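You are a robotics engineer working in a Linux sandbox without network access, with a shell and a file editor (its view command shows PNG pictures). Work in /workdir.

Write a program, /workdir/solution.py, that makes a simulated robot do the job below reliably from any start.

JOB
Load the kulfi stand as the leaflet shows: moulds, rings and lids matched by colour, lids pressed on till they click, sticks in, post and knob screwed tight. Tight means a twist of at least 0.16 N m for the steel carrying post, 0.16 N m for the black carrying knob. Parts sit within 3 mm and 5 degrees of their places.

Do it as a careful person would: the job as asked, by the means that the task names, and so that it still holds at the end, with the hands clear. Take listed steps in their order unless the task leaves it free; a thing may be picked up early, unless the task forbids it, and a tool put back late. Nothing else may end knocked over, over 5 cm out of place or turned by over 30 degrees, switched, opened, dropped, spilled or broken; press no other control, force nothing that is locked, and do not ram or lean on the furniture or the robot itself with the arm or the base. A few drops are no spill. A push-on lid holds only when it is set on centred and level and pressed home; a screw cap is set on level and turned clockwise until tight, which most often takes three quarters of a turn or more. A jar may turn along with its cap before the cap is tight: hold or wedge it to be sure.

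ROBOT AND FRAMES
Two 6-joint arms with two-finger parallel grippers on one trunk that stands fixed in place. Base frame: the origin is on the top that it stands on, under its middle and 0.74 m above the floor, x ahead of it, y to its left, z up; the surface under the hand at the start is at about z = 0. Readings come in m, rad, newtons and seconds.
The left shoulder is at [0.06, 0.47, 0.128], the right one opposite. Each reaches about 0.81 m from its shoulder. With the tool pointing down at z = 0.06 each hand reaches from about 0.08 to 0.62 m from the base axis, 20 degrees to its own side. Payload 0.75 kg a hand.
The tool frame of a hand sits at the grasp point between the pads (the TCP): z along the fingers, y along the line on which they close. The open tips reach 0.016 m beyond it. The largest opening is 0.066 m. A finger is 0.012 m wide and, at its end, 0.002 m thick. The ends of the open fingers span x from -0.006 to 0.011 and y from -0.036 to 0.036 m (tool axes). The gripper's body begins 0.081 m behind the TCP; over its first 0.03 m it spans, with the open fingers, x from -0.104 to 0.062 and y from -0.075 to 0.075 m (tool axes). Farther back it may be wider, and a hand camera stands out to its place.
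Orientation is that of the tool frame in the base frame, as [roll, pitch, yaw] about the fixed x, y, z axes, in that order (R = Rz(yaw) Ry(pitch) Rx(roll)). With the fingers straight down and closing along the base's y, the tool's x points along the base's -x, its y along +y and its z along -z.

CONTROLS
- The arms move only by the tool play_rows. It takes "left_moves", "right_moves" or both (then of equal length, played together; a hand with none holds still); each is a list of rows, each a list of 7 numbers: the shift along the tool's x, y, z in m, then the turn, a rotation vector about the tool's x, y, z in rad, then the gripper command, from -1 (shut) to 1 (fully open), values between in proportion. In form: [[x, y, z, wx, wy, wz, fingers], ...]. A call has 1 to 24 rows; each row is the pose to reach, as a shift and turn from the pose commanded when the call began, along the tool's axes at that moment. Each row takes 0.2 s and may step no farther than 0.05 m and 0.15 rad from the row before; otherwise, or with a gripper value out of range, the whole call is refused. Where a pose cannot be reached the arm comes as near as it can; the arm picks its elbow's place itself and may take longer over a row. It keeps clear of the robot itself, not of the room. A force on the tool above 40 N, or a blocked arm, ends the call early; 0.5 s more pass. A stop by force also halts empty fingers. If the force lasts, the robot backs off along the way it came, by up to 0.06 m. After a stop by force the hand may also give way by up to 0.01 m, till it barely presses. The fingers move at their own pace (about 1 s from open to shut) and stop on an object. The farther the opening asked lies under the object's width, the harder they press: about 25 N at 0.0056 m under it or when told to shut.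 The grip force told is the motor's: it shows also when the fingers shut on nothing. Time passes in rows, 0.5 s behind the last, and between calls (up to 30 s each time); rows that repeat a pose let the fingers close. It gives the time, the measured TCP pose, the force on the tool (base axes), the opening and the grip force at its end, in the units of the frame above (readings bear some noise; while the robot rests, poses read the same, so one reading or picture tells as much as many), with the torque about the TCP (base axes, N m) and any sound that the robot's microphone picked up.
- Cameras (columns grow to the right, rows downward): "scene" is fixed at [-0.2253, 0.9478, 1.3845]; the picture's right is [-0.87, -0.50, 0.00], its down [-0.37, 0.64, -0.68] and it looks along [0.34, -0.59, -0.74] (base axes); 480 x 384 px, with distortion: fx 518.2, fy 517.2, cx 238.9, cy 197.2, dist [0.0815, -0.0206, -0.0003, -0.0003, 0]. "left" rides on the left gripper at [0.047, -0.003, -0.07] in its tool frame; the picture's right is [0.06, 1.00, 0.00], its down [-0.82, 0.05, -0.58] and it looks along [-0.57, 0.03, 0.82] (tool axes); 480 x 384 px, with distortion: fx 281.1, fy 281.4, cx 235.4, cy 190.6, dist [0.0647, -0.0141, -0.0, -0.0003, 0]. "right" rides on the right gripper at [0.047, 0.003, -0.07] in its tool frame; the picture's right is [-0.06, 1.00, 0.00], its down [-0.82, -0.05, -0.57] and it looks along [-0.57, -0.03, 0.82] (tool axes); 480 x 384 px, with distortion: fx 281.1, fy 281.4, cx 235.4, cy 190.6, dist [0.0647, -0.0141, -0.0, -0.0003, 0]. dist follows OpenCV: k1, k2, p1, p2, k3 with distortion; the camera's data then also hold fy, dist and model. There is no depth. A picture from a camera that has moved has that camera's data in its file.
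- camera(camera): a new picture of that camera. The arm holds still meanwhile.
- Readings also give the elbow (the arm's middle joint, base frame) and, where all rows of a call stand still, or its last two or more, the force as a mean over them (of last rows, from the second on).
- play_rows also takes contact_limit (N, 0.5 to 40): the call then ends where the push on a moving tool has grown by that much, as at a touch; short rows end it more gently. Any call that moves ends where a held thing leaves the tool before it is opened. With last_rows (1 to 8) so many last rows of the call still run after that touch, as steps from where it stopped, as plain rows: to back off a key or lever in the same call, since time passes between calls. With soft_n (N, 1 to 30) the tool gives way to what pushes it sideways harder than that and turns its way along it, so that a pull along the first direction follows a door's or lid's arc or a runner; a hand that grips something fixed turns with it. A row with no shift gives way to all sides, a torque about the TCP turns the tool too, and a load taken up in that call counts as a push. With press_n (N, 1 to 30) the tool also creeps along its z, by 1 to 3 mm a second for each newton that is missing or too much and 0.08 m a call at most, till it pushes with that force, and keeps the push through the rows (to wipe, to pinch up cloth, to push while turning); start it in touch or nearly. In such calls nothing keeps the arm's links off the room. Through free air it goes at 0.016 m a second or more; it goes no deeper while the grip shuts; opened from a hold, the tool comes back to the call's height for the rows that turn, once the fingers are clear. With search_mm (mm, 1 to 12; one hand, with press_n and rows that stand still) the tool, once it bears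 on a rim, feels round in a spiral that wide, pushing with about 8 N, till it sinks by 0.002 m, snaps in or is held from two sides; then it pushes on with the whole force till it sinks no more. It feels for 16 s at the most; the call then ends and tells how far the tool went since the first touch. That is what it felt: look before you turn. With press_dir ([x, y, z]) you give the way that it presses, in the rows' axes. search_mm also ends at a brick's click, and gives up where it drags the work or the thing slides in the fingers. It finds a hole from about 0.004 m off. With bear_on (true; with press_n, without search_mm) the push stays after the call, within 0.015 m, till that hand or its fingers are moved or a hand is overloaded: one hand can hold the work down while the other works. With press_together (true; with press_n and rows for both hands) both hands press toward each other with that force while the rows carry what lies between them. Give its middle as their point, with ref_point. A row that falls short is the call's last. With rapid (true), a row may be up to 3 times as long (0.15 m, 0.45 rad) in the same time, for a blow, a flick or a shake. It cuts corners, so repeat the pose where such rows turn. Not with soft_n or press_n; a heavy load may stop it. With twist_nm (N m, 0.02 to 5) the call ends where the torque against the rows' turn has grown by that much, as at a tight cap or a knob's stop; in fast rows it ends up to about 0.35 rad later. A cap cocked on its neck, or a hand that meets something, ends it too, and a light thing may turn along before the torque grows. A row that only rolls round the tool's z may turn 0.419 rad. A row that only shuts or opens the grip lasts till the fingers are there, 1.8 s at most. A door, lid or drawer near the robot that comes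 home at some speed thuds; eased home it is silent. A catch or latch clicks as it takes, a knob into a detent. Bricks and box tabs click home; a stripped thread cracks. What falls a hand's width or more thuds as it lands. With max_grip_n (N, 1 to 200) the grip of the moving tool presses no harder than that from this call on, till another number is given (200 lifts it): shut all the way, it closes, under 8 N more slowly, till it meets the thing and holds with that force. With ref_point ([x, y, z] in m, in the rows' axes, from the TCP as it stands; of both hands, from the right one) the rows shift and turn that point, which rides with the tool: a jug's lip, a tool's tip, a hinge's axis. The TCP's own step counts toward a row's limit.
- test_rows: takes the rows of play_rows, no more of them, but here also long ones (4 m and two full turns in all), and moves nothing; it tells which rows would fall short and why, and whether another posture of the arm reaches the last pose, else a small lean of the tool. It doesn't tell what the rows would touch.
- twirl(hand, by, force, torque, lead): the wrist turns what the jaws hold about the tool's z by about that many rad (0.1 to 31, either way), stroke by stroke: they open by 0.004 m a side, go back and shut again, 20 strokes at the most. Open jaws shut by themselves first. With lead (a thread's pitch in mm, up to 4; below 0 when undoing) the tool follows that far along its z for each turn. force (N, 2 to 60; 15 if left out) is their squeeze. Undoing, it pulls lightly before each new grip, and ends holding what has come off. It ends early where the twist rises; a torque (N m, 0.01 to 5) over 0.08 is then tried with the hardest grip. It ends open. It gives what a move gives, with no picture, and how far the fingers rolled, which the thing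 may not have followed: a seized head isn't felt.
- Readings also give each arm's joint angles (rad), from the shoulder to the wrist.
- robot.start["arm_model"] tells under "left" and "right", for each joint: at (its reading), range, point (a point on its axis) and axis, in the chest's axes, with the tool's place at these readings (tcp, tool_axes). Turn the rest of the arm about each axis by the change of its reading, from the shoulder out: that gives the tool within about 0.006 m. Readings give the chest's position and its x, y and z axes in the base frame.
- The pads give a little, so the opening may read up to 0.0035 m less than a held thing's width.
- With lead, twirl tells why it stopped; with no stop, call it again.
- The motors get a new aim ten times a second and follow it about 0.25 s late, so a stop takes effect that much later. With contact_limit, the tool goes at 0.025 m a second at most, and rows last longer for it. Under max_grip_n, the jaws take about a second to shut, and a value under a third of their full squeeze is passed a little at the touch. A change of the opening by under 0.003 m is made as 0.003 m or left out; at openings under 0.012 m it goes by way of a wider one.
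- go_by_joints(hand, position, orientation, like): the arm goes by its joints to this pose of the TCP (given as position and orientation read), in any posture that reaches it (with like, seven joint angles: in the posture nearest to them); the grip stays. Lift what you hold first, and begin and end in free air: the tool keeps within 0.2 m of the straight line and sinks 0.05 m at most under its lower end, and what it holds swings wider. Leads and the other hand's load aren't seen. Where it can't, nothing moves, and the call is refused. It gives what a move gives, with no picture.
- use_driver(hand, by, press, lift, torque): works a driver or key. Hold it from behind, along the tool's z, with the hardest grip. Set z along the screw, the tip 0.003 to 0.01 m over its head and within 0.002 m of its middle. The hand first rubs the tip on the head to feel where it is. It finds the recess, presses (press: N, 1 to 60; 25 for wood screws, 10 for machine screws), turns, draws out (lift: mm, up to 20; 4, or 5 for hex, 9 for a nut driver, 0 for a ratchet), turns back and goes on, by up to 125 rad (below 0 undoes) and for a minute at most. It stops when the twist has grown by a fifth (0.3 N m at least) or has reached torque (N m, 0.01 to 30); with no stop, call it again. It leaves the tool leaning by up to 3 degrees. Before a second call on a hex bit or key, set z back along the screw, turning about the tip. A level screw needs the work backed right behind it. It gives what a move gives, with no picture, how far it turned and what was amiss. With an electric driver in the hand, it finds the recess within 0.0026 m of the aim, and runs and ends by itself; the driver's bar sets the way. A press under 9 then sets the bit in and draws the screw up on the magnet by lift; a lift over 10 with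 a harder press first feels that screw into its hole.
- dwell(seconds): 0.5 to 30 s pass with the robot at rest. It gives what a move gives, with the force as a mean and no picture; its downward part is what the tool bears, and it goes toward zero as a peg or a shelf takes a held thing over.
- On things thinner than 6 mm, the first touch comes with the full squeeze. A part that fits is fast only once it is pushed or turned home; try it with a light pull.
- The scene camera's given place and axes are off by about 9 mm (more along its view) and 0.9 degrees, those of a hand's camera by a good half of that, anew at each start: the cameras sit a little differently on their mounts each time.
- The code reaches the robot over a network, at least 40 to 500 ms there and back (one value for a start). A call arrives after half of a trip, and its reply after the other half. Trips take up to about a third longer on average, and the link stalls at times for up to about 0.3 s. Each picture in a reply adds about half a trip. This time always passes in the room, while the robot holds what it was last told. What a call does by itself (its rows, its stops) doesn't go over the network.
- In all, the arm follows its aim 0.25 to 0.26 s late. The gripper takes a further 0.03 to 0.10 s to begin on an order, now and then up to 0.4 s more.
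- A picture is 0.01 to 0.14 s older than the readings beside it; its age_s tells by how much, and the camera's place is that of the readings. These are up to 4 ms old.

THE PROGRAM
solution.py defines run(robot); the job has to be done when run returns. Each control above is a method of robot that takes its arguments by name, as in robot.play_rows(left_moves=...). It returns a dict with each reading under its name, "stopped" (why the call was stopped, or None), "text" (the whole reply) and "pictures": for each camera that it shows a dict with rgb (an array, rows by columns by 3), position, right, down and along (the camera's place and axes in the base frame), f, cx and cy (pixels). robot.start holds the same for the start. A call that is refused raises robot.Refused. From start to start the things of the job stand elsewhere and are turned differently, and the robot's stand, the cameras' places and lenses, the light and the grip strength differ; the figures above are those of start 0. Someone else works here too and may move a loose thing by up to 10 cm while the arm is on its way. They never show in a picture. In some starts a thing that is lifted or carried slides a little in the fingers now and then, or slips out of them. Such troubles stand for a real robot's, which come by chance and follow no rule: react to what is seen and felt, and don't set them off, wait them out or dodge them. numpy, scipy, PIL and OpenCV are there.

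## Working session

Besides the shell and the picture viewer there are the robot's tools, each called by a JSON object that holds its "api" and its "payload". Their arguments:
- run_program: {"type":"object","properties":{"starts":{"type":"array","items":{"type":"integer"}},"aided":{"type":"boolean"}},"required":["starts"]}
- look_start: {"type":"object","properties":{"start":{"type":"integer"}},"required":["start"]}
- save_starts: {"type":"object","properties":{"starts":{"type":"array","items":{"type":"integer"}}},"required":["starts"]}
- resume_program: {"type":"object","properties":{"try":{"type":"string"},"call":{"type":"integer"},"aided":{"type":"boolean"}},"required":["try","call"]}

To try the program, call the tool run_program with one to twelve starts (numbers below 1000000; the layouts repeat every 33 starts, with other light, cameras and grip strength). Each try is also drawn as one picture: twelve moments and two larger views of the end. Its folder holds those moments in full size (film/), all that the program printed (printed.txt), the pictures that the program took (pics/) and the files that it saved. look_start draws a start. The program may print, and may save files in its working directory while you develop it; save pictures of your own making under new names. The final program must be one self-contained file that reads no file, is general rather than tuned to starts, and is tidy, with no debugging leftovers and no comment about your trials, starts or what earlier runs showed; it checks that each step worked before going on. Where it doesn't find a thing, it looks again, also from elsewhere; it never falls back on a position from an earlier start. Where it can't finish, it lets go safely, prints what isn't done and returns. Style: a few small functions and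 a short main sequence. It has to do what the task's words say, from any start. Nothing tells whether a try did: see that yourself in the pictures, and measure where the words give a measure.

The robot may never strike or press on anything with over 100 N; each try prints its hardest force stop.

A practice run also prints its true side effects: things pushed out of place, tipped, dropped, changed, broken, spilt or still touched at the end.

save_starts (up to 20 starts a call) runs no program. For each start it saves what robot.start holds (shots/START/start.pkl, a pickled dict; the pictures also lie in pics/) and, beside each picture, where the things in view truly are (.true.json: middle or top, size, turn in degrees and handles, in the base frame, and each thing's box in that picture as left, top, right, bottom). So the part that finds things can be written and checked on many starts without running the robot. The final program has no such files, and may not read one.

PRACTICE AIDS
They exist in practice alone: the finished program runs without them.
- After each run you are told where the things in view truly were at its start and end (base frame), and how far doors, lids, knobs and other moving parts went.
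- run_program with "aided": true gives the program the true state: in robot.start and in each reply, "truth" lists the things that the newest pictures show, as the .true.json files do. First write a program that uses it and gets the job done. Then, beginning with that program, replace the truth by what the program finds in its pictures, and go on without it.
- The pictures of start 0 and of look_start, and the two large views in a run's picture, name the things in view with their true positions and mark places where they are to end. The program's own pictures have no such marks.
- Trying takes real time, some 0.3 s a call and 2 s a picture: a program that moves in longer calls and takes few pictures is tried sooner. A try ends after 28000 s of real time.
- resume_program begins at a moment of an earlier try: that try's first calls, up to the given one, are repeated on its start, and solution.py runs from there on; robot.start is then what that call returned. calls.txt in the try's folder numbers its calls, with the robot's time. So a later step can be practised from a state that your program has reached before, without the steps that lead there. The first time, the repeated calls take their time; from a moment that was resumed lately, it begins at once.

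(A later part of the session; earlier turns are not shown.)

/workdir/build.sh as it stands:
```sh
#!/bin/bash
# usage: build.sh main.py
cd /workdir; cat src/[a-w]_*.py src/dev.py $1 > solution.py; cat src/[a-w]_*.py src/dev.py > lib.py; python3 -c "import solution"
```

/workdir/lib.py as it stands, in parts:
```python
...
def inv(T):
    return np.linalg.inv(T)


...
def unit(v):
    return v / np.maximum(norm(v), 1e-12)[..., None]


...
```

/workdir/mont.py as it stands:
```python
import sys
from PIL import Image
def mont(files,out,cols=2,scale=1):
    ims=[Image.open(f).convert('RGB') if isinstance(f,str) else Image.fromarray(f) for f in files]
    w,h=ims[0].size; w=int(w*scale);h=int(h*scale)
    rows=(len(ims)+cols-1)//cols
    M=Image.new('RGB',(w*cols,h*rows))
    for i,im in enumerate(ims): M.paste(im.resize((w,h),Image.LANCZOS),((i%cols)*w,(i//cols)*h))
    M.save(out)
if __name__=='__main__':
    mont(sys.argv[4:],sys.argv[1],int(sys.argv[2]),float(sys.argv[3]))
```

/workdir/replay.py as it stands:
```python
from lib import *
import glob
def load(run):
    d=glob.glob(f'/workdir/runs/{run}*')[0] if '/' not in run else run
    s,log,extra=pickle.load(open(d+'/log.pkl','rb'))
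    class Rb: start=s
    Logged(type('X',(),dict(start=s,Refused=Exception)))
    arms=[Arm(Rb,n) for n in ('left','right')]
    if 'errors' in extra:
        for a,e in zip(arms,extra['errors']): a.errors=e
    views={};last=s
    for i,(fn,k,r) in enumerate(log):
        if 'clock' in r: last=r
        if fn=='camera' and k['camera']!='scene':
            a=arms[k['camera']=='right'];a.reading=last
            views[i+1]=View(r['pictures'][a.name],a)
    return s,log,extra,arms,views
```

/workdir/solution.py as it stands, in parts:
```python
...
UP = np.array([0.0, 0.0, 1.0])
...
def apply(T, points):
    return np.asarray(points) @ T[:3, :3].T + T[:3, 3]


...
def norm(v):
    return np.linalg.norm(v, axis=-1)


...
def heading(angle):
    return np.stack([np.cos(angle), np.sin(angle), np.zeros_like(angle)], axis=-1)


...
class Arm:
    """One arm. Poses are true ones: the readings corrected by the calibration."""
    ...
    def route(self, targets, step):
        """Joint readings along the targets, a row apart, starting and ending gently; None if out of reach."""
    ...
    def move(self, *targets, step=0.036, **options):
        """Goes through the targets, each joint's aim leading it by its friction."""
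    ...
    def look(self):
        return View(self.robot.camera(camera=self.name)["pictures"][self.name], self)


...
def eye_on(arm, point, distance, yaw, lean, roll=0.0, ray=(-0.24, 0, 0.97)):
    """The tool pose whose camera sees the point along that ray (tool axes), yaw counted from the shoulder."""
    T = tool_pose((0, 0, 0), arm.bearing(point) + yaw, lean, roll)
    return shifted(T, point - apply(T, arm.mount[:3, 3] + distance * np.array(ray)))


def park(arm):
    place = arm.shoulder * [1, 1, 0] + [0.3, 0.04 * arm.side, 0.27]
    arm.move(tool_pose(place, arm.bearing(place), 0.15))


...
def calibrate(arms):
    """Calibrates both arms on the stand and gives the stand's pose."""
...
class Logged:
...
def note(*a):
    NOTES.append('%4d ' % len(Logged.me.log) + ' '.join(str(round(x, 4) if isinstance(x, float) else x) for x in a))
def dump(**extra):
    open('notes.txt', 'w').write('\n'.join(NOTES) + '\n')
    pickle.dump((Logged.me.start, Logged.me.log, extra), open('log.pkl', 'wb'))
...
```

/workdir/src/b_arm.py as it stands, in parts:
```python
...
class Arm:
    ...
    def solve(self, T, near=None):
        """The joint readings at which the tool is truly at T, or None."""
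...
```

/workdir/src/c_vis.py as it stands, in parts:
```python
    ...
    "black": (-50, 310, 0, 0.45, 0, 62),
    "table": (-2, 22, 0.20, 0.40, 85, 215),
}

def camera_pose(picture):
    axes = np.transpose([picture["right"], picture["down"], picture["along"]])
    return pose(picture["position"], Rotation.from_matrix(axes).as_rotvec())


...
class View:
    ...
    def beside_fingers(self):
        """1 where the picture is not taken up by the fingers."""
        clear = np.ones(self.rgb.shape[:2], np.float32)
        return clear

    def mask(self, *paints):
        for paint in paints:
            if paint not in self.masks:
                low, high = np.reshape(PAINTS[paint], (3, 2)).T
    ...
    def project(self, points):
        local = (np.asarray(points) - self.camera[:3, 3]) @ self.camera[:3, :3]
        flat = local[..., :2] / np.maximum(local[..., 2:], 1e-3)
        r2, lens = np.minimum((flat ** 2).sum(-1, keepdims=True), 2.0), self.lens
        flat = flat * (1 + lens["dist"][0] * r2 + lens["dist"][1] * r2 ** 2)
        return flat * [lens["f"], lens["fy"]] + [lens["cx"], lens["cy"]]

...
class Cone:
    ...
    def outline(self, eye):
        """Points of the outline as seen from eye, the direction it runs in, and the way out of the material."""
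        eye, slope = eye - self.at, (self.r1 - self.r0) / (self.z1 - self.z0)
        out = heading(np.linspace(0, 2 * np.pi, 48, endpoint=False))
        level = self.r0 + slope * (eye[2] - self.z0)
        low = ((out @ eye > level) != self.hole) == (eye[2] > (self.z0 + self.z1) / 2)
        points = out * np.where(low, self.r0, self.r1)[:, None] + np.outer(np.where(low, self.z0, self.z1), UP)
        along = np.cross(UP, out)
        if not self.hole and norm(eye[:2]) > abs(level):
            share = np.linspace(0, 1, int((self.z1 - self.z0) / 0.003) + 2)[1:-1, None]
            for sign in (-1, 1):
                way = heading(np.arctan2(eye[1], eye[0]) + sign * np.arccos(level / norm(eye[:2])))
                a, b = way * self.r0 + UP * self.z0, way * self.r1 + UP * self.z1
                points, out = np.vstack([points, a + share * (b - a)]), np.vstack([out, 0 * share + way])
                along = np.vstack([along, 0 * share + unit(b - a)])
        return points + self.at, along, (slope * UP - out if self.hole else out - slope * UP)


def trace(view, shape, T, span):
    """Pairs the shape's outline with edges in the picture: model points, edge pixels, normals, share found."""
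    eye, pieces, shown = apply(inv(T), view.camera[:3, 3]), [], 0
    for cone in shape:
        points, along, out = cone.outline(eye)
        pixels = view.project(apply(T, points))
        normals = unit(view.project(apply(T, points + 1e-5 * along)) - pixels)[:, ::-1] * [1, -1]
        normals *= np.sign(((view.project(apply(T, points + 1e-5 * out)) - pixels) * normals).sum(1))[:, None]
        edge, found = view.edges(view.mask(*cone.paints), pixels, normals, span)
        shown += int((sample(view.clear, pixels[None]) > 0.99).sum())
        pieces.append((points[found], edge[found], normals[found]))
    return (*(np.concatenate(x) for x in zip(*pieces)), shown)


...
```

View /workdir/start0/pics/000_scene.png

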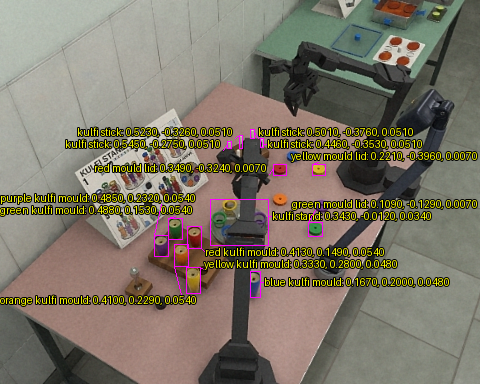

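```bash
cd /workdir && python3 -c "
from replay import *
from mont import mont
s,log,extra,arms,V=load('006')
mont([V[i].lens['rgb'] for i in (56,70,84,101,116,139,155,181,187)],'v/a.png',3)
" && cat runs/006_start0/notes.txt | head -70; cat shots/0/pics/000_scene.true.json | head -60
```

```text
   7 calib left (331, 0.57) [ 0.3396 -0.0129] [0.6 0.3]
   9 calib left (308, 0.61) [ 0.3419 -0.0123] [1.2 0.8 0.9]
  11 calib left (313, 0.65) [ 0.3409 -0.0112] [1.3 1.2 2.1 1. ]
  13 calib left (273, 0.6) [ 0.3409 -0.0109] [1.2 1.4 2.3 0.9 1.5]
  15 calib left (312, 0.61) [ 0.3413 -0.011 ] [1.  1.5 2.5 1.1 1.4 1.7]
  17 calib left (263, 0.57) [ 0.3413 -0.0109] [0.8 1.4 2.9 1.2 1.3 1.6 1.6]
  19 calib left (311, 0.62) [ 0.3417 -0.0106] [0.8 1.8 3.3 1.3 1.2 1.7 1.3 1.5]
  21 calib left (267, 0.53) [ 0.342  -0.0103] [0.9 2.2 3.4 1.4 1.1 1.7 1.4 1.1 1.9]
  23 calib left (281, 0.62) [ 0.3418 -0.0104] [0.9 2.2 3.4 1.3 1.2 1.6 1.6 1.3 1.9 1.8]
  28 calib right (358, 0.63) [ 0.3441 -0.009 ] [0.9 2.2 3.4 1.3 1.2 1.6 1.6 1.3 1.9 1.8 1.  0.6]
  30 calib right (358, 0.64) [ 0.3447 -0.0085] [0.9 2.4 3.4 1.2 1.2 1.6 1.4 1.2 1.9 1.8 1.6 1.1 1.2]
  32 calib right (304, 0.62) [ 0.3449 -0.0082] [1.  2.7 3.4 1.1 1.2 1.7 1.3 1.2 1.9 1.9 1.6 1.6 1.7 2.5]
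  34 calib right (311, 0.64) [ 0.3447 -0.0082] [1.1 2.8 3.4 1.1 1.3 1.8 1.2 1.1 1.9 1.9 1.6 1.7 1.9 2.2 1.2]
  36 calib right (318, 0.62) [ 0.3449 -0.0081] [1.1 2.9 3.4 1.1 1.3 1.8 1.2 1.1 1.9 1.9 1.6 1.9 2.  2.  0.9 1.8]
  38 calib right (308, 0.66) [ 0.3448 -0.008 ] [1.2 3.  3.5 1.1 1.3 1.8 1.1 1.1 1.9 1.9 1.6 1.5 2.2 2.3 0.9 1.8 3.6]
  40 calib right (334, 0.69) [ 0.3449 -0.0079] [1.3 3.1 3.5 1.1 1.4 1.9 1.1 1.1 1.9 2.  1.8 1.4 2.5 2.5 1.2 1.9 3.2 2.1]
  42 calib right (359, 0.7) [ 0.3449 -0.0079] [1.2 3.1 3.5 1.1 1.3 1.9 1.1 1.1 1.9 1.9 1.8 1.3 2.7 2.7 1.4 2.  3.1 1.8 1.1]
  44 calib right (310, 0.67) [ 0.3449 -0.0079] [1.2 3.1 3.5 1.1 1.3 1.9 1.1 1.1 1.9 1.9 1.8 1.4 2.7 2.7 1.3 2.  3.1 1.9 1.2 0.7]
  45 left [-0.4942 -0.0283  0.0826 -0.4979  0.97   -1.1652] [  2.0986   5.8319 -12.8179] [-0.8498 -0.249  -0.1451]
  45 right [-0.7441 -0.2051 -0.1602  3.2671 -0.6551  5.6841] [5.8035 0.8435 3.0254] [-0.1388  0.214   0.2921]
  45 [ 0.3449 -0.0079  0.      0.      0.     -1.5619] None
  49 post [ 1.5 -2.7  0.8] [-1.4 -0.1 -0.1] [ 0.   0.4 -0.2]
  56 post [-1.9 -0.5 -2.6] [-0.5 -0.4  1.3] [0.6 0.1 1.3] [ 0.2  0.6 -1. ] [-1.8 -0.1 -2.5]
  63 post [-0.8  0.3 -0.2] [ 0.6 -1.4  0.8] [-0.9  0.5  0.1] [ 0.4  0.9 -0.1] [ 1.1 -0.7  0.2]
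  70 post [ 0.7 -0.2 -2. ] [ 1.   0.1 -1. ] [-0.7 -0.3 -1. ] [-0.3  0.2  0.8] [ 0.5 -1.  -2.4]
  77 post [-0.7 -0.9  2.3] [ 0.3 -0.1  0.8] [-0.8  0.8 -0.6] [ 0.1  0.2 -1.7] [ 0.9 -0.1 -0.3]
  81 knob [ 0.4 -1.6 -0.7] [ 0.  -0.1 -0. ]
  84 knob [-0.5 -0.9 -0.9] [-0.2 -0.1  0.3]
  88 knob [-0.2 -0.6 -2.3] [1.1 1.2 0.9] [-0.2 -0.3  0.5]
  96 mould [ 0.8  0.5 -1.5] [ 0.5  0.8 -0.7] [ 0.2  0.6 -1.2] [-0.5 -0.1 -1. ] [ 0.3  0.5 -0.7]
 101 mould [ 1.6 -0.1 -1.2] [-1.   0.6 -0.7] [-1.4  0.6 -0.6] [-0.4 -0.1 -0.3]
 108 mould [-3.   0.6 -2.3] [ 0.3 -0.7 -1. ] [-0.4 -0.9  1.5] [ 1.9 -0.3 -1. ] [ 0.1  1.3 -0.6]
 116 hub [-2.2 -1.9  5.9] [-1.8  0.8  5.1] [ 0.1 -0.7  5.4] [ 0.4 -0.8  2. ] [-0.7  0.6  0.6]
 123 hub [ 2.4 -0.6 -5.7] [ 1.4 -0.6 -5.7] [ 0.1  0.4 -2.1] [-0.1 -0.7 -0.8] [-0.  -1.1  0.2]
 132 stick [ 0.4  0.9 -0.6] [-0.7 -0.  -0.4] [-0.6 -0.4 -0.5] [ 0.7 -0.2 -0.5] [ 0.6  0.6 -0.2]
 139 stick [-1.3  0.6  0.4] [ 2.1 -0.3  2.7] [-0.5  0.3  2.7] [-0.  -0.1  1.6] [ 0.3 -0.5  1.5]
 144 stick [ 0.5  0.9 -1.4] [0.1 0.9 0.6] [0.3 0.6 1. ] [-0.6 -0.3  0.1]
 152 lid [ 0.2 -0.3 -1.1] [ 0.2 -0.3 -1.1] [ 0.1 -0.4 -1. ] [ 0.1 -0.4 -1. ] [ 0.  -0.5 -1. ]
 155 lid [ 0.3  0.6 -1.4] [-0.3  0.1 -0.3]
 162 lid [ 0.7 -0.7 -1. ] [0.6 0.6 0.5] [ 0.4 -0.1  0.8] [-0.9 -0.1 -1.5] [ 0.2 -0.4 -0.6]
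 165   ! play_rows None {'left_mean force': [-4.2, 0.26, -3.23], 'right_mean force': [1.16, -0.71, -2.58]}
 166 w left 0.0659
 167   ! play_rows None {'left_mean force': [-2.13, 0.32, -2.08], 'right_mean force': [1.02, -0.72, -2.56]}
 168 w left 0.05
 169   ! play_rows None {'left_mean force': [-2.42, 0.2, -2.32], 'right_mean force': [0.84, -0.23, -2.59]}
 170 w left 0.0399
 171   ! play_rows None {'left_mean force': [-2.61, 0.47, -2.31], 'right_mean force': [1.08, -0.46, -2.43]}
 172 w left 0.026
 173   ! play_rows None {'left_mean force': [-2.98, 0.02, -1.97], 'right_mean force': [1.06, -0.21, -2.29]}
 174 w left 0.012
 175   ! play_rows None {'left_mean force': [-3.2, 0.0, -2.26], 'right_mean force': [0.93, 0.18, -2.26]}
 176 w left 0.0
 177   ! play_rows None {'left_mean force': [-1.9, 0.44, -1.47], 'right_mean force': [1.05, -0.2, -2.11]}
 178 w left 0.0659
 180   ! play_rows None {'left_mean force': [-1.63, 0.53, -1.24], 'right_mean force': [-3.26, 1.13, -2.77]}
 181 w right 0.0659
 182   ! play_rows None {'left_mean force': [-1.38, 0.49, -0.85], 'right_mean force': [-3.37, 0.98, -3.04]}
 183 w right 0.05
 184   ! play_rows None {'left_mean force': [-1.23, 0.37, -0.4], 'right_mean force': [-2.66, 0.99, -1.82]}
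 185 w right 0.0399
 186   ! play_rows None {'left_mean force': [-1.27, 0.22, -0.8], 'right_mean force': [-1.17, 0.2, -1.25]}
 187 w right 0.026
 188   ! play_rows None {'left_mean force': [-1.02, 0.66, -0.64], 'right_mean force': [-1.75, 0.77, -1.26]}
 189 w right 0.012
 190   ! play_rows None {'left_mean force': [-1.06, 0.16, -0.74], 'right_mean force': [-3.2, 0.75, -3.01]}
 191 w right 0.0
 192   ! play_rows None {'left_mean force': [-0.85, 0.73, -0.62], 'right_mean force': [-1.68, 0.28, -1.56]}
 193 w right 0.0659
{"time_s": 0.0, "things": [{"name": "kulfi stand", "centre": [0.343, -0.012, 0.034], "size": [0.196, 0.196, 0.068], "yaw": -90.0, "tilt": 0, "foot_top_z": [0.0, 0.068], "box": [210, 199, 268, 245]}, {"name": "red kulfi mould", "centre": [0.413, 0.149, 0.054], "size": [0.042, 0.04, 0.095], "yaw": -88.0, "tilt": 0, "foot_top_z": [0.006, 0.101], "box": [187, 226, 201, 248]}, {"name": "kulfi stick", "centre": [0.489, -0.252, 0.051], "size": [0.015, 0.015, 0.089], "yaw": -113.0, "tilt": 2, "foot_top_z": [0.006, 0.095]}, {"name": "yellow kulfi mould", "centre": [0.333, 0.28, 0.048], "size": [0.042, 0.04, 0.095], "yaw": 24.0, "tilt": 0, "foot_top_z": [0.0, 0.095], "box": [186, 267, 200, 293]}, {"name": "kulfi stick", "centre": [0.468, -0.302, 0.051], "size": [0.015, 0.015, 0.089], "yaw": -113.0, "tilt": 2, "foot_top_z": [0.006, 0.095]}, {"name": "green kulfi mould", "centre": [0.488, 0.153, 0.054], "size": [0.042, 0.04, 0.095], "yaw": -88.0, "tilt": 0, "foot_top_z": [0.006, 0.101], "box": [168, 218, 182, 239]}, {"name": "kulfi stick", "centre": [0.446, -0.353, 0.051], "size": [0.015, 0.015, 0.089], "yaw": -113.0, "tilt": 2, "foot_top_z": [0.006, 0.095], "box": [260, 138, 263, 147]}, {"name": "blue kulfi mould", "centre": [0.167, 0.2, 0.048], "size": [0.042, 0.04,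 0.095], "yaw": -6.0, "tilt": 0, "foot_top_z": [0.0, 0.095], "box": [250, 271, 260, 297]}, {"name": "kulfi stick", "centre": [0.545, -0.275, 0.051], "size": [0.015, 0.015, 0.089], "yaw": -113.0, "tilt": 2, "foot_top_z": [0.006, 0.095], "box": [227, 141, 231, 148]}, {"name": "orange kulfi mould", "centre": [0.41, 0.229, 0.054], "size": [0.042, 0.04, 0.095], "yaw": -88.0, "tilt": 0, "foot_top_z": [0.006, 0.101], "box": [174, 244, 188, 266]}, {"name": "kulfi stick", "centre": [0.523, -0.326, 0.051], "size": [0.015, 0.015, 0.089], "yaw": -113.0, "tilt": 2, "foot_top_z": [0.006, 0.095], "box": [239, 135, 242, 148]}, {"name": "purple kulfi mould", "centre": [0.485, 0.232, 0.054], "size": [0.042, 0.04, 0.095], "yaw": -88.0, "tilt": 0, "foot_top_z": [0.006, 0.101], "box": [154, 235, 168, 256]}, {"name": "kulfi stick", "centre": [0.501, -0.376, 0.051], "size": [0.015, 0.015, 0.089], "yaw": -113.0, "tilt": 2, "foot_top_z": [0.006, 0.095], "box": [250, 129, 254, 138]}, {"name": "red mould lid", "centre": [0.349, -0.324, 0.007], "size": [0.049, 0.049, 0.014], "yaw": -21.0, "tilt": 0, "foot_top_z": [0.0, 0.014], "box": [273, 164, 286, 175]}, {"name": "yellow mould lid", "centre": [0.221, -0.396, 0.007], "size": [0.049, 0.049, 0.014], "yaw": -75.0, "tilt": 0, "foot_top_z": [0.0, 0.014], "box": [312, 164, 325, 175]}, {"name": "green mould lid", "centre": [0.109, -0.129, 0.007], "size": [0.049, 0.049, 0.014], "yaw": -42.0, "tilt": 0, "foot_top_z": [0.0, 0.014], "box": [308, 222, 322, 236]}]}
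```

View /workdir/v/a.png

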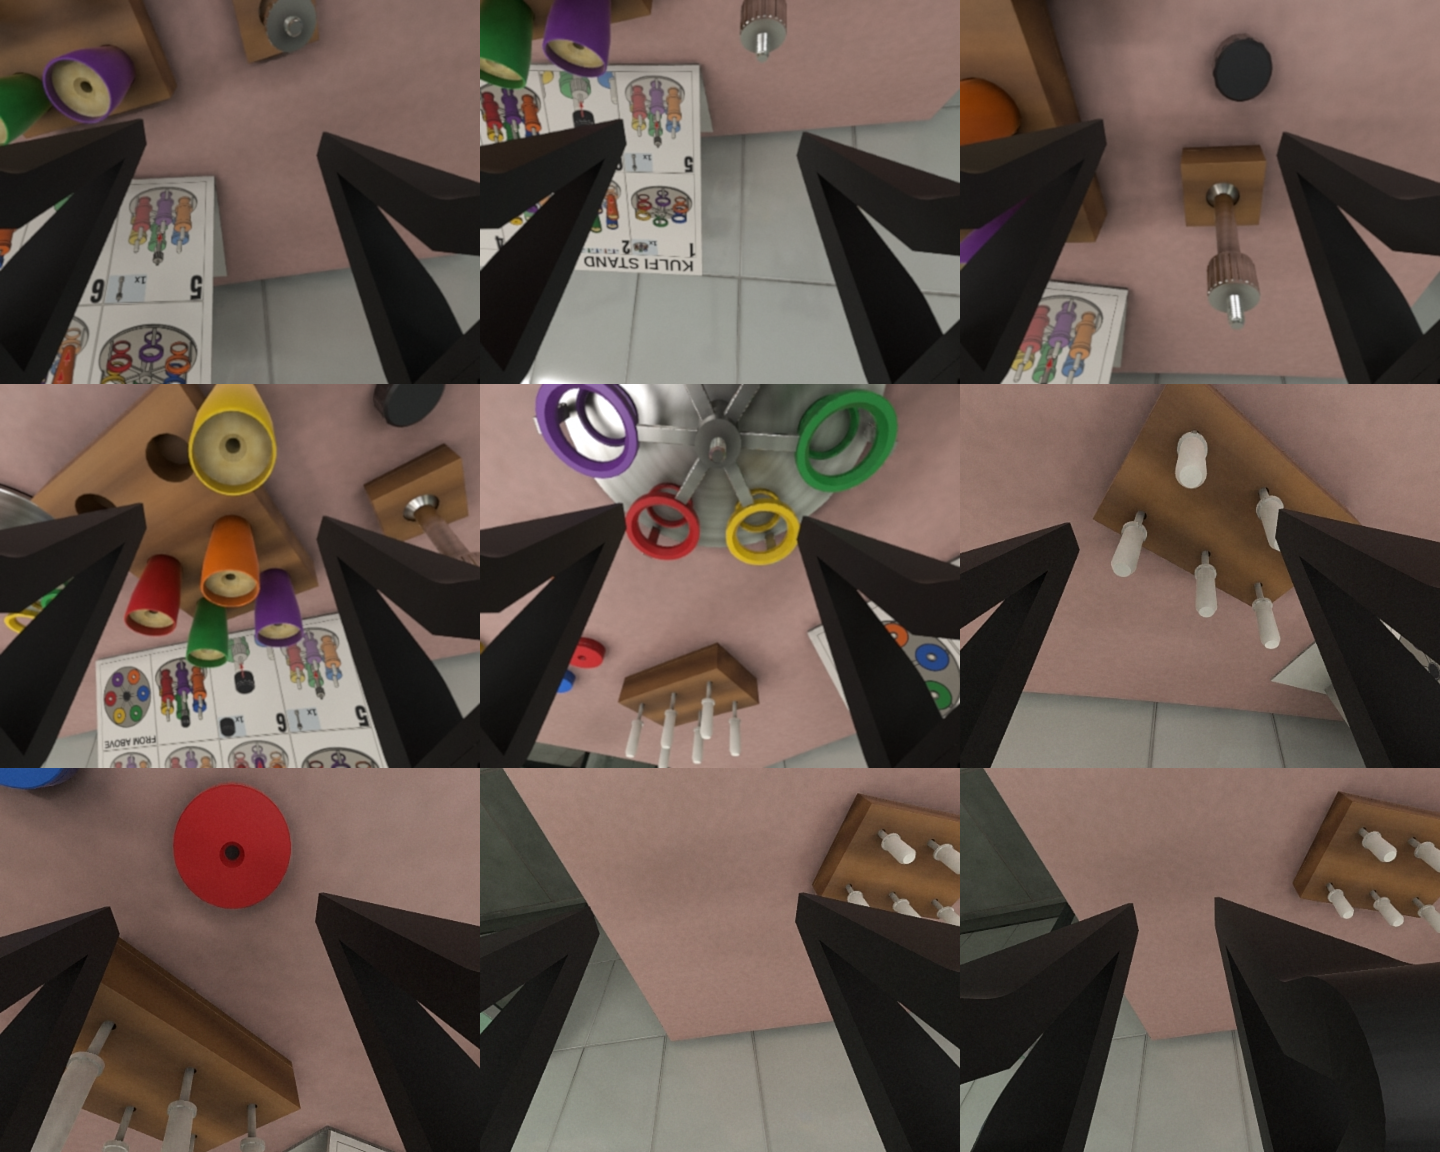

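```bash
cd /workdir && cat > lay.py <<'E'
import json,glob,numpy as np
import matplotlib; matplotlib.use('Agg')
E
python3 -c "import matplotlib" ; cat > lay.py <<'E'
import json,glob,numpy as np,cv2
from mont import mont
C=dict(red=(220,30,30),yellow=(230,200,0),green=(0,160,40),blue=(30,60,230),orange=(255,130,0),purple=(140,30,200))
def things(s):
    out={}
    for f in glob.glob(f'shots/{s}/pics/*.true.json'):
        for t in json.load(open(f))['things']: out[(t['name'],tuple(t['centre']))]=t
    return list(out.values())
if __name__=='__main__':
  ims=[]
  for s in range(33):
    T=things(s);st=[t for t in T if 'stand' in t['name']][0];c=np.array(st['centre'][:2])
    im=np.full((200,280,3),255,np.uint8);px=lambda p:(int(140-p[1]*250),int(170-p[0]*250))
    for y in (.47,-.47): cv2.circle(im,px((.06,y)),int(.535*250),(200,200,200),1)
    cv2.circle(im,px((0,0)),4,(0,0,0),1)
    for t in T:
        col=C.get(t['name'].split()[0],(90,90,90));cv2.circle(im,px(t['centre']),int(t['size'][0]*125)+1,col,-1 if 'lid' not in t['name'] and 'stand' not in t['name'] else 1)
    L,R=[np.hypot(c[0]-.06,c[1]-y) for y in (.47,-.47)]
    cv2.putText(im,f'{s} L{L:.3f} R{R:.3f}',(2,12),0,.4,(0,0,0));ims.append(im)
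  mont(ims,'v/a.png',6)
E
python3 lay.py
```

```text
Traceback (most recent call last):
  File "<string>", line 1, in <module>
    import matplotlib
ModuleNotFoundError: No module named 'matplotlib'
```

View /workdir/v/a.png

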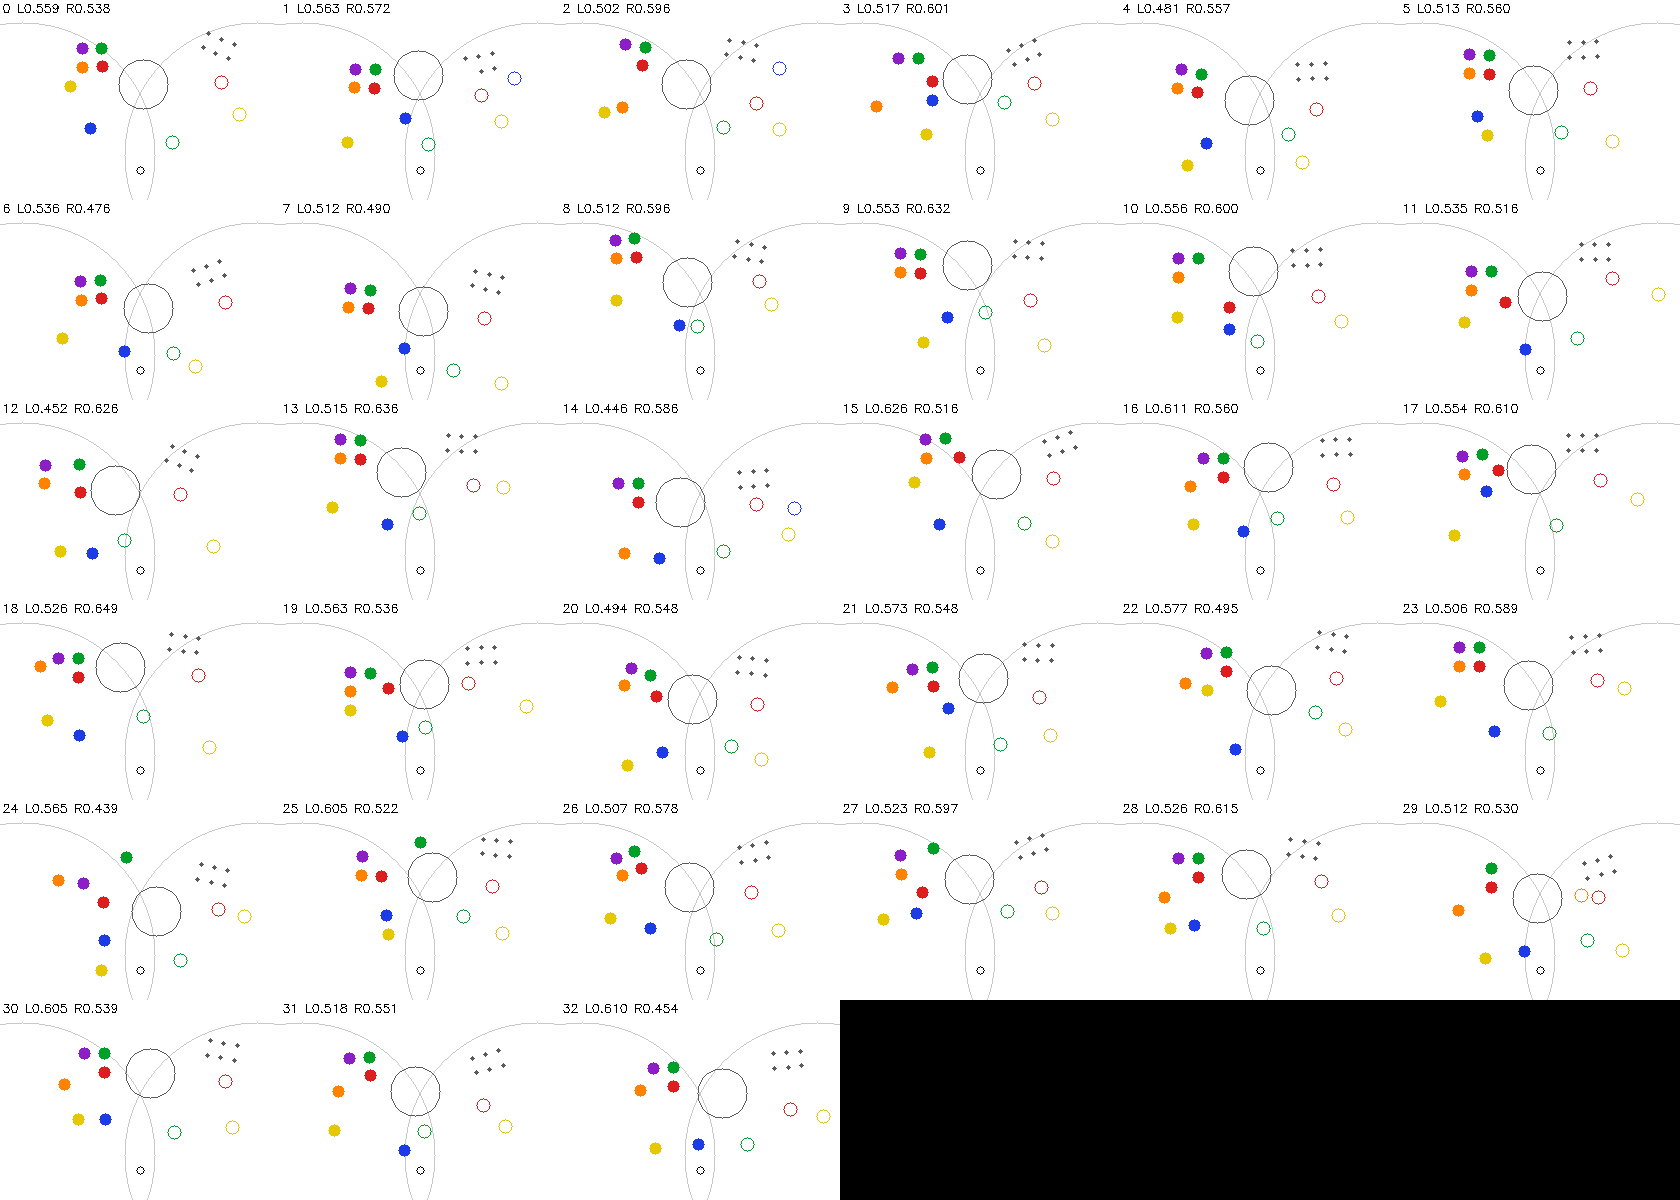

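```bash
cd /workdir && cat > fing.py <<'E'
from replay import *
from mont import mont
s,log,extra,arms,V=load('006')
def ray(v,px):
    L=v.lens;K=np.array([[L['f'],0,L['cx']],[0,L['fy'],L['cy']],[0,0,1]])
    d=cv2.undistortPoints(np.array([[px]],float),K,np.array(L['dist']))[0,0]
    C=inv(v.tool)@v.camera
    return C[:3,3],unit(C[:3,:3]@np.r_[d,1])
def tri(obs,sign):
    A=np.zeros((3,3));b=np.zeros(3)
    for i,px in obs:
        o,d=ray(V[i],np.array(px)*.75);o=o-[0,sign*V[i].width/2,0];P=np.eye(3)-np.outer(d,d);A+=P;b+=P@o
    return np.linalg.solve(A,b)*1e3
print('L top',tri([(181,(144,186)),(185,(200,182)),(189,(258,179))],-1))
print('L low',tri([(181,(159,219)),(185,(210,219)),(189,(265,217))],-1))
print('L inner',tri([(181,(41,511)),(185,(121,511)),(189,(216,511))],-1))
print('R top',tri([(181,(426,167)),(185,(369,171)),(189,(310,174))],1))
print('R low',tri([(181,(421,205)),(185,(369,208)),(189,(312,210))],1))
print('R inner',tri([(181,(543,511)),(185,(452,511)),(189,(351,511))],1))
# silhouette: carve
ims=[]
for ids in ((166,168,170,172,174,176),(181,183,185,187,189,191)):
    ims+=[np.clip(V[i].lens['rgb']*2.2,0,255).astype(np.uint8) for i in ids[::2]]
mont(ims,'v/a.png',3)
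E
python3 fing.py
```

```text
L top [ 7.9339 -0.1617 14.4779]
L low [-2.3187 -0.1371 15.3789]
L inner [-20.0706  -3.9798 -42.4456]
R top [ 8.2952  0.0578 14.7374]
R low [-1.3072  0.0296 14.5311]
R inner [-19.1378   4.5681 -44.3671]
```

View /workdir/v/a.png

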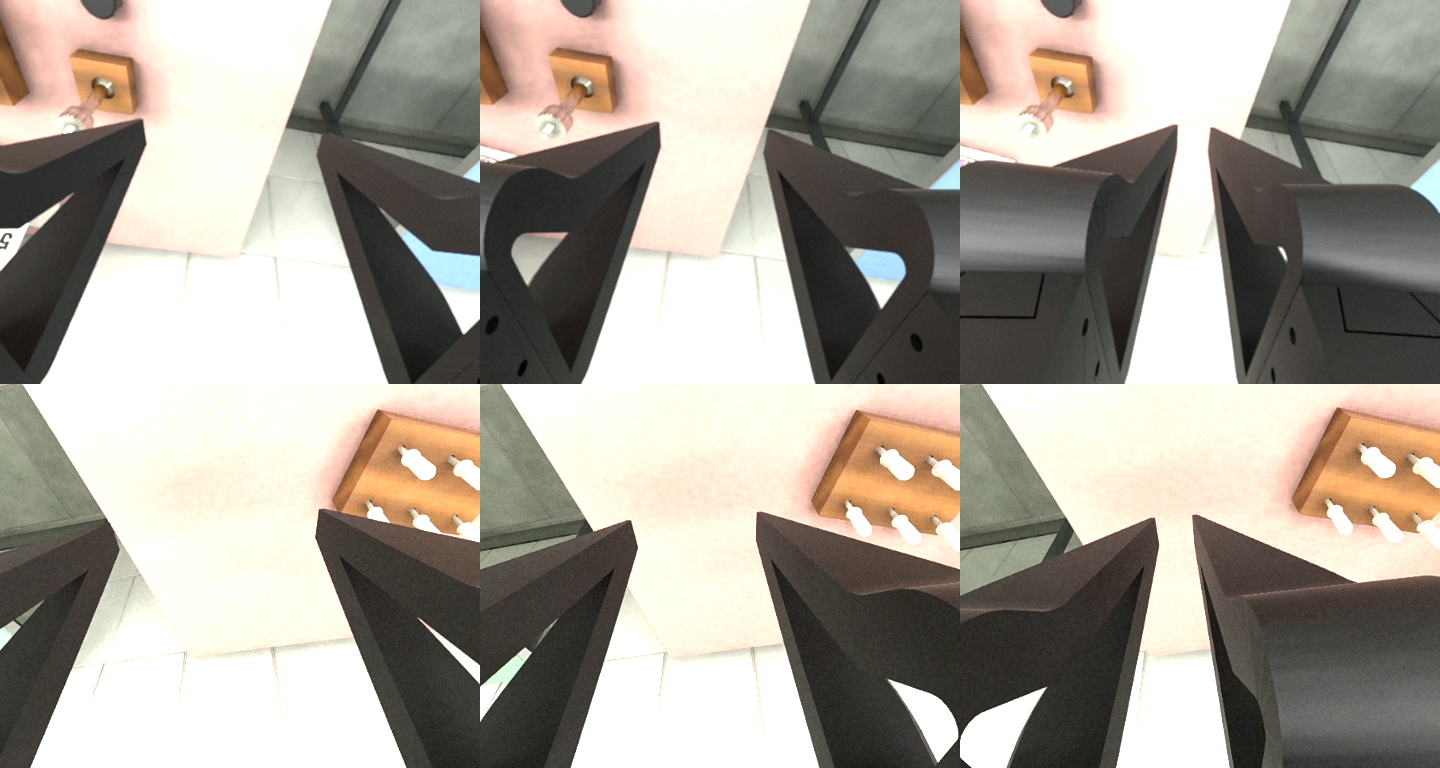

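```bash
cd /workdir && python3 - <<'E'
import re
p='src/c_vis.py';s=open(p).read()
s=s.replace('''        clear = np.ones(self.rgb.shape[:2], np.float32)
        return clear
''','''        clear = np.ones(self.rgb.shape[:2], np.float32)
        for side in (-1, 1):
            corners = self.project(apply(self.tool, (FINGER_OUTLINE + [0, self.width / 2, 0]) * [1, side, 1]))
            cv2.fillPoly(clear, [np.round(corners).astype(np.int32)], 0)
        return clear
''')
s=s.replace('''

def camera_pose(picture):''','''FINGER_OUTLINE = np.array([(10, -1.2, 15), (-3, -1.2, 15), (-25, -1, -60), (-25, 100, -60), (3, 100, 15), (3, 32, 15)]) * 1e-3


def camera_pose(picture):''')
s=s.replace('''    "table": (-2''','''    "steel": (-50, 310, 0, 0.21, 62, 999),
    "wood": (18, 36, 0.45, 0.75, 55, 190),
    "table": (-2''')
s=s.replace('''        return points + self.at, along, (slope * UP - out if self.hole else out - slope * UP)
''','''        return points + self.at, along, (slope * UP - out if self.hole else out - slope * UP)

    def covers(self, eye, points):
        """Which of the lines of sight to the points pass through this piece."""
        share = np.linspace(0, 1, 12)[:, None]
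        far = (self.z0 + share * (self.z1 - self.z0) - eye[2]) / (points[:, 2] - eye[2] + 1e-9)
        across = (eye - self.at)[:2] + far[..., None] * (points - eye)[:, :2]
        return (norm(across) < self.r0 + share * (self.r1 - self.r0) - 1e-4).any(axis=0)
''')
s=s.replace('''        points, along, out = cone.outline(eye)
        pixels =''','''        points, along, out = cone.outline(eye)
        bare = np.ones(len(points), bool)
        for other in shape:
            if other is not cone and other.paints == cone.paints and not (other.hole or cone.hole):
                bare &= ~other.covers(eye, points)
        if not bare.any():
            continue
        points, along, out = points[bare], along[bare], out[bare]
        pixels =''')
open(p,'w').write(s)
E
cat > ex/m2.py <<'E'
def survey_poses(arm):
    for ring, bearings in ((0.2, (2.0, 1.3, 0.6, -0.1)), (0.37, (0.0, 0.6, 1.2, 1.8)), (0.54, (1.4, 0.95, 0.5, 0.05))):
        for b in bearings:
            p = arm.shoulder * [1, 1, 0] + ring * heading(-arm.side * b)
            yield eye_on(arm, p, 0.38, 0, (ring - 0.45) * 0.9)
def run(robot):
    robot = Logged(robot)
    L, R = arms = [Arm(robot, n) for n in ('left', 'right')]
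    try:
        stand = calibrate(arms)
        for a in arms:
            for T in survey_poses(a):
                if not a.route([T], 0.036): note('skip', T[:3,3]); continue
                a.move(T); a.look(); note('survey', a.name, T[:3,3])
            park(a)
    finally:
        dump(errors=[a.errors for a in arms], stand=stand)
E
./build.sh ex/m2.py && python3 - <<'E'
from replay import *
from mont import mont
import solution
s,log,extra,arms,V=load('006')
ims=[]
for i in (166,170,174,181,185,189):
    im=np.clip(V[i].lens['rgb']*1.6,0,255).astype(np.uint8);e=cv2.Canny((V[i].clear*255).astype(np.uint8),50,100)>0;im[e]=(0,255,0);ims.append(im)
mont(ims,'v/a.png',3,.7)
for a in arms:
    q=None
    for T in solution.survey_poses(a): print(T[:3,3],a.solve(T))
E
```

```text
[-0.0301  0.2657  0.3018] [ 1.9972 -0.2778  1.6335  0.0059  1.9938  0.0072]
[0.1227 0.2557 0.3018] [ 1.2972 -0.2778  1.6335  0.0059  1.9938  0.0072]
[0.246  0.3464 0.3018] [ 0.5972 -0.2778  1.6335  0.0059  1.9938  0.0072]
[0.2819 0.4953 0.3018] [-0.1028 -0.2778  1.6335  0.0059  1.9938  0.0072]
[0.407  0.4731 0.3018] [0.0002 0.0396 1.2753 0.008  1.8817 0.0108]
[0.3482 0.2766 0.3018] [0.6002 0.0396 1.2753 0.008  1.8817 0.0108]
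[0.1886 0.1477 0.3018] [1.2002 0.0396 1.2753 0.008  1.8817 0.0108]
[-0.0159  0.1313  0.3018] [1.8002 0.0396 1.2753 0.008  1.8817 0.0108]
[0.1431 0.0061 0.2948] [1.4019 0.4321 0.732  0.0092 1.8794 0.013 ]
[0.3366 0.0884 0.2948] [0.9519 0.4321 0.732  0.0092 1.8794 0.013 ]
[0.4751 0.2467 0.2948] [0.5019 0.4321 0.732  0.0092 1.8794 0.013 ]
[0.5309 0.4495 0.2948] [0.0519 0.4321 0.732  0.0092 1.8794 0.013 ]
[-0.03   -0.2658  0.3006] [ 2.0014 -0.2763  1.6433 -0.0599  2.0184 -0.1124]
[ 0.1227 -0.2559  0.3006] [ 1.3014 -0.2763  1.6433 -0.0599  2.0184 -0.1124]
[ 0.2459 -0.3466  0.3006] [ 0.6014 -0.2763  1.6433 -0.0599  2.0184 -0.1124]
[ 0.2817 -0.4954  0.3006] [-0.0986 -0.2763  1.6433 -0.0599  2.0184 -0.1124]
[ 0.407  -0.4731  0.3007] [ 0.0044  0.0412  1.2854 -0.0577  1.9056 -0.1087]
[ 0.3482 -0.2766  0.3007] [ 0.6044  0.0412  1.2854 -0.0577  1.9056 -0.1087]
[ 0.1887 -0.1477  0.3007] [ 1.2044  0.0412  1.2854 -0.0577  1.9056 -0.1087]
[-0.0158 -0.1314  0.3007] [ 1.8044  0.0412  1.2854 -0.0577  1.9056 -0.1087]
[ 0.1432 -0.0059  0.2936] [ 1.4061  0.4327  0.7448 -0.0565  1.9018 -0.1066]
[ 0.3368 -0.0883  0.2936] [ 0.9561  0.4327  0.7448 -0.0565  1.9018 -0.1066]
[ 0.4752 -0.2467  0.2936] [ 0.5061  0.4327  0.7448 -0.0565  1.9018 -0.1066]
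[ 0.531  -0.4496  0.2936] [ 0.0561  0.4327  0.7448 -0.0565  1.9018 -0.1066]
```

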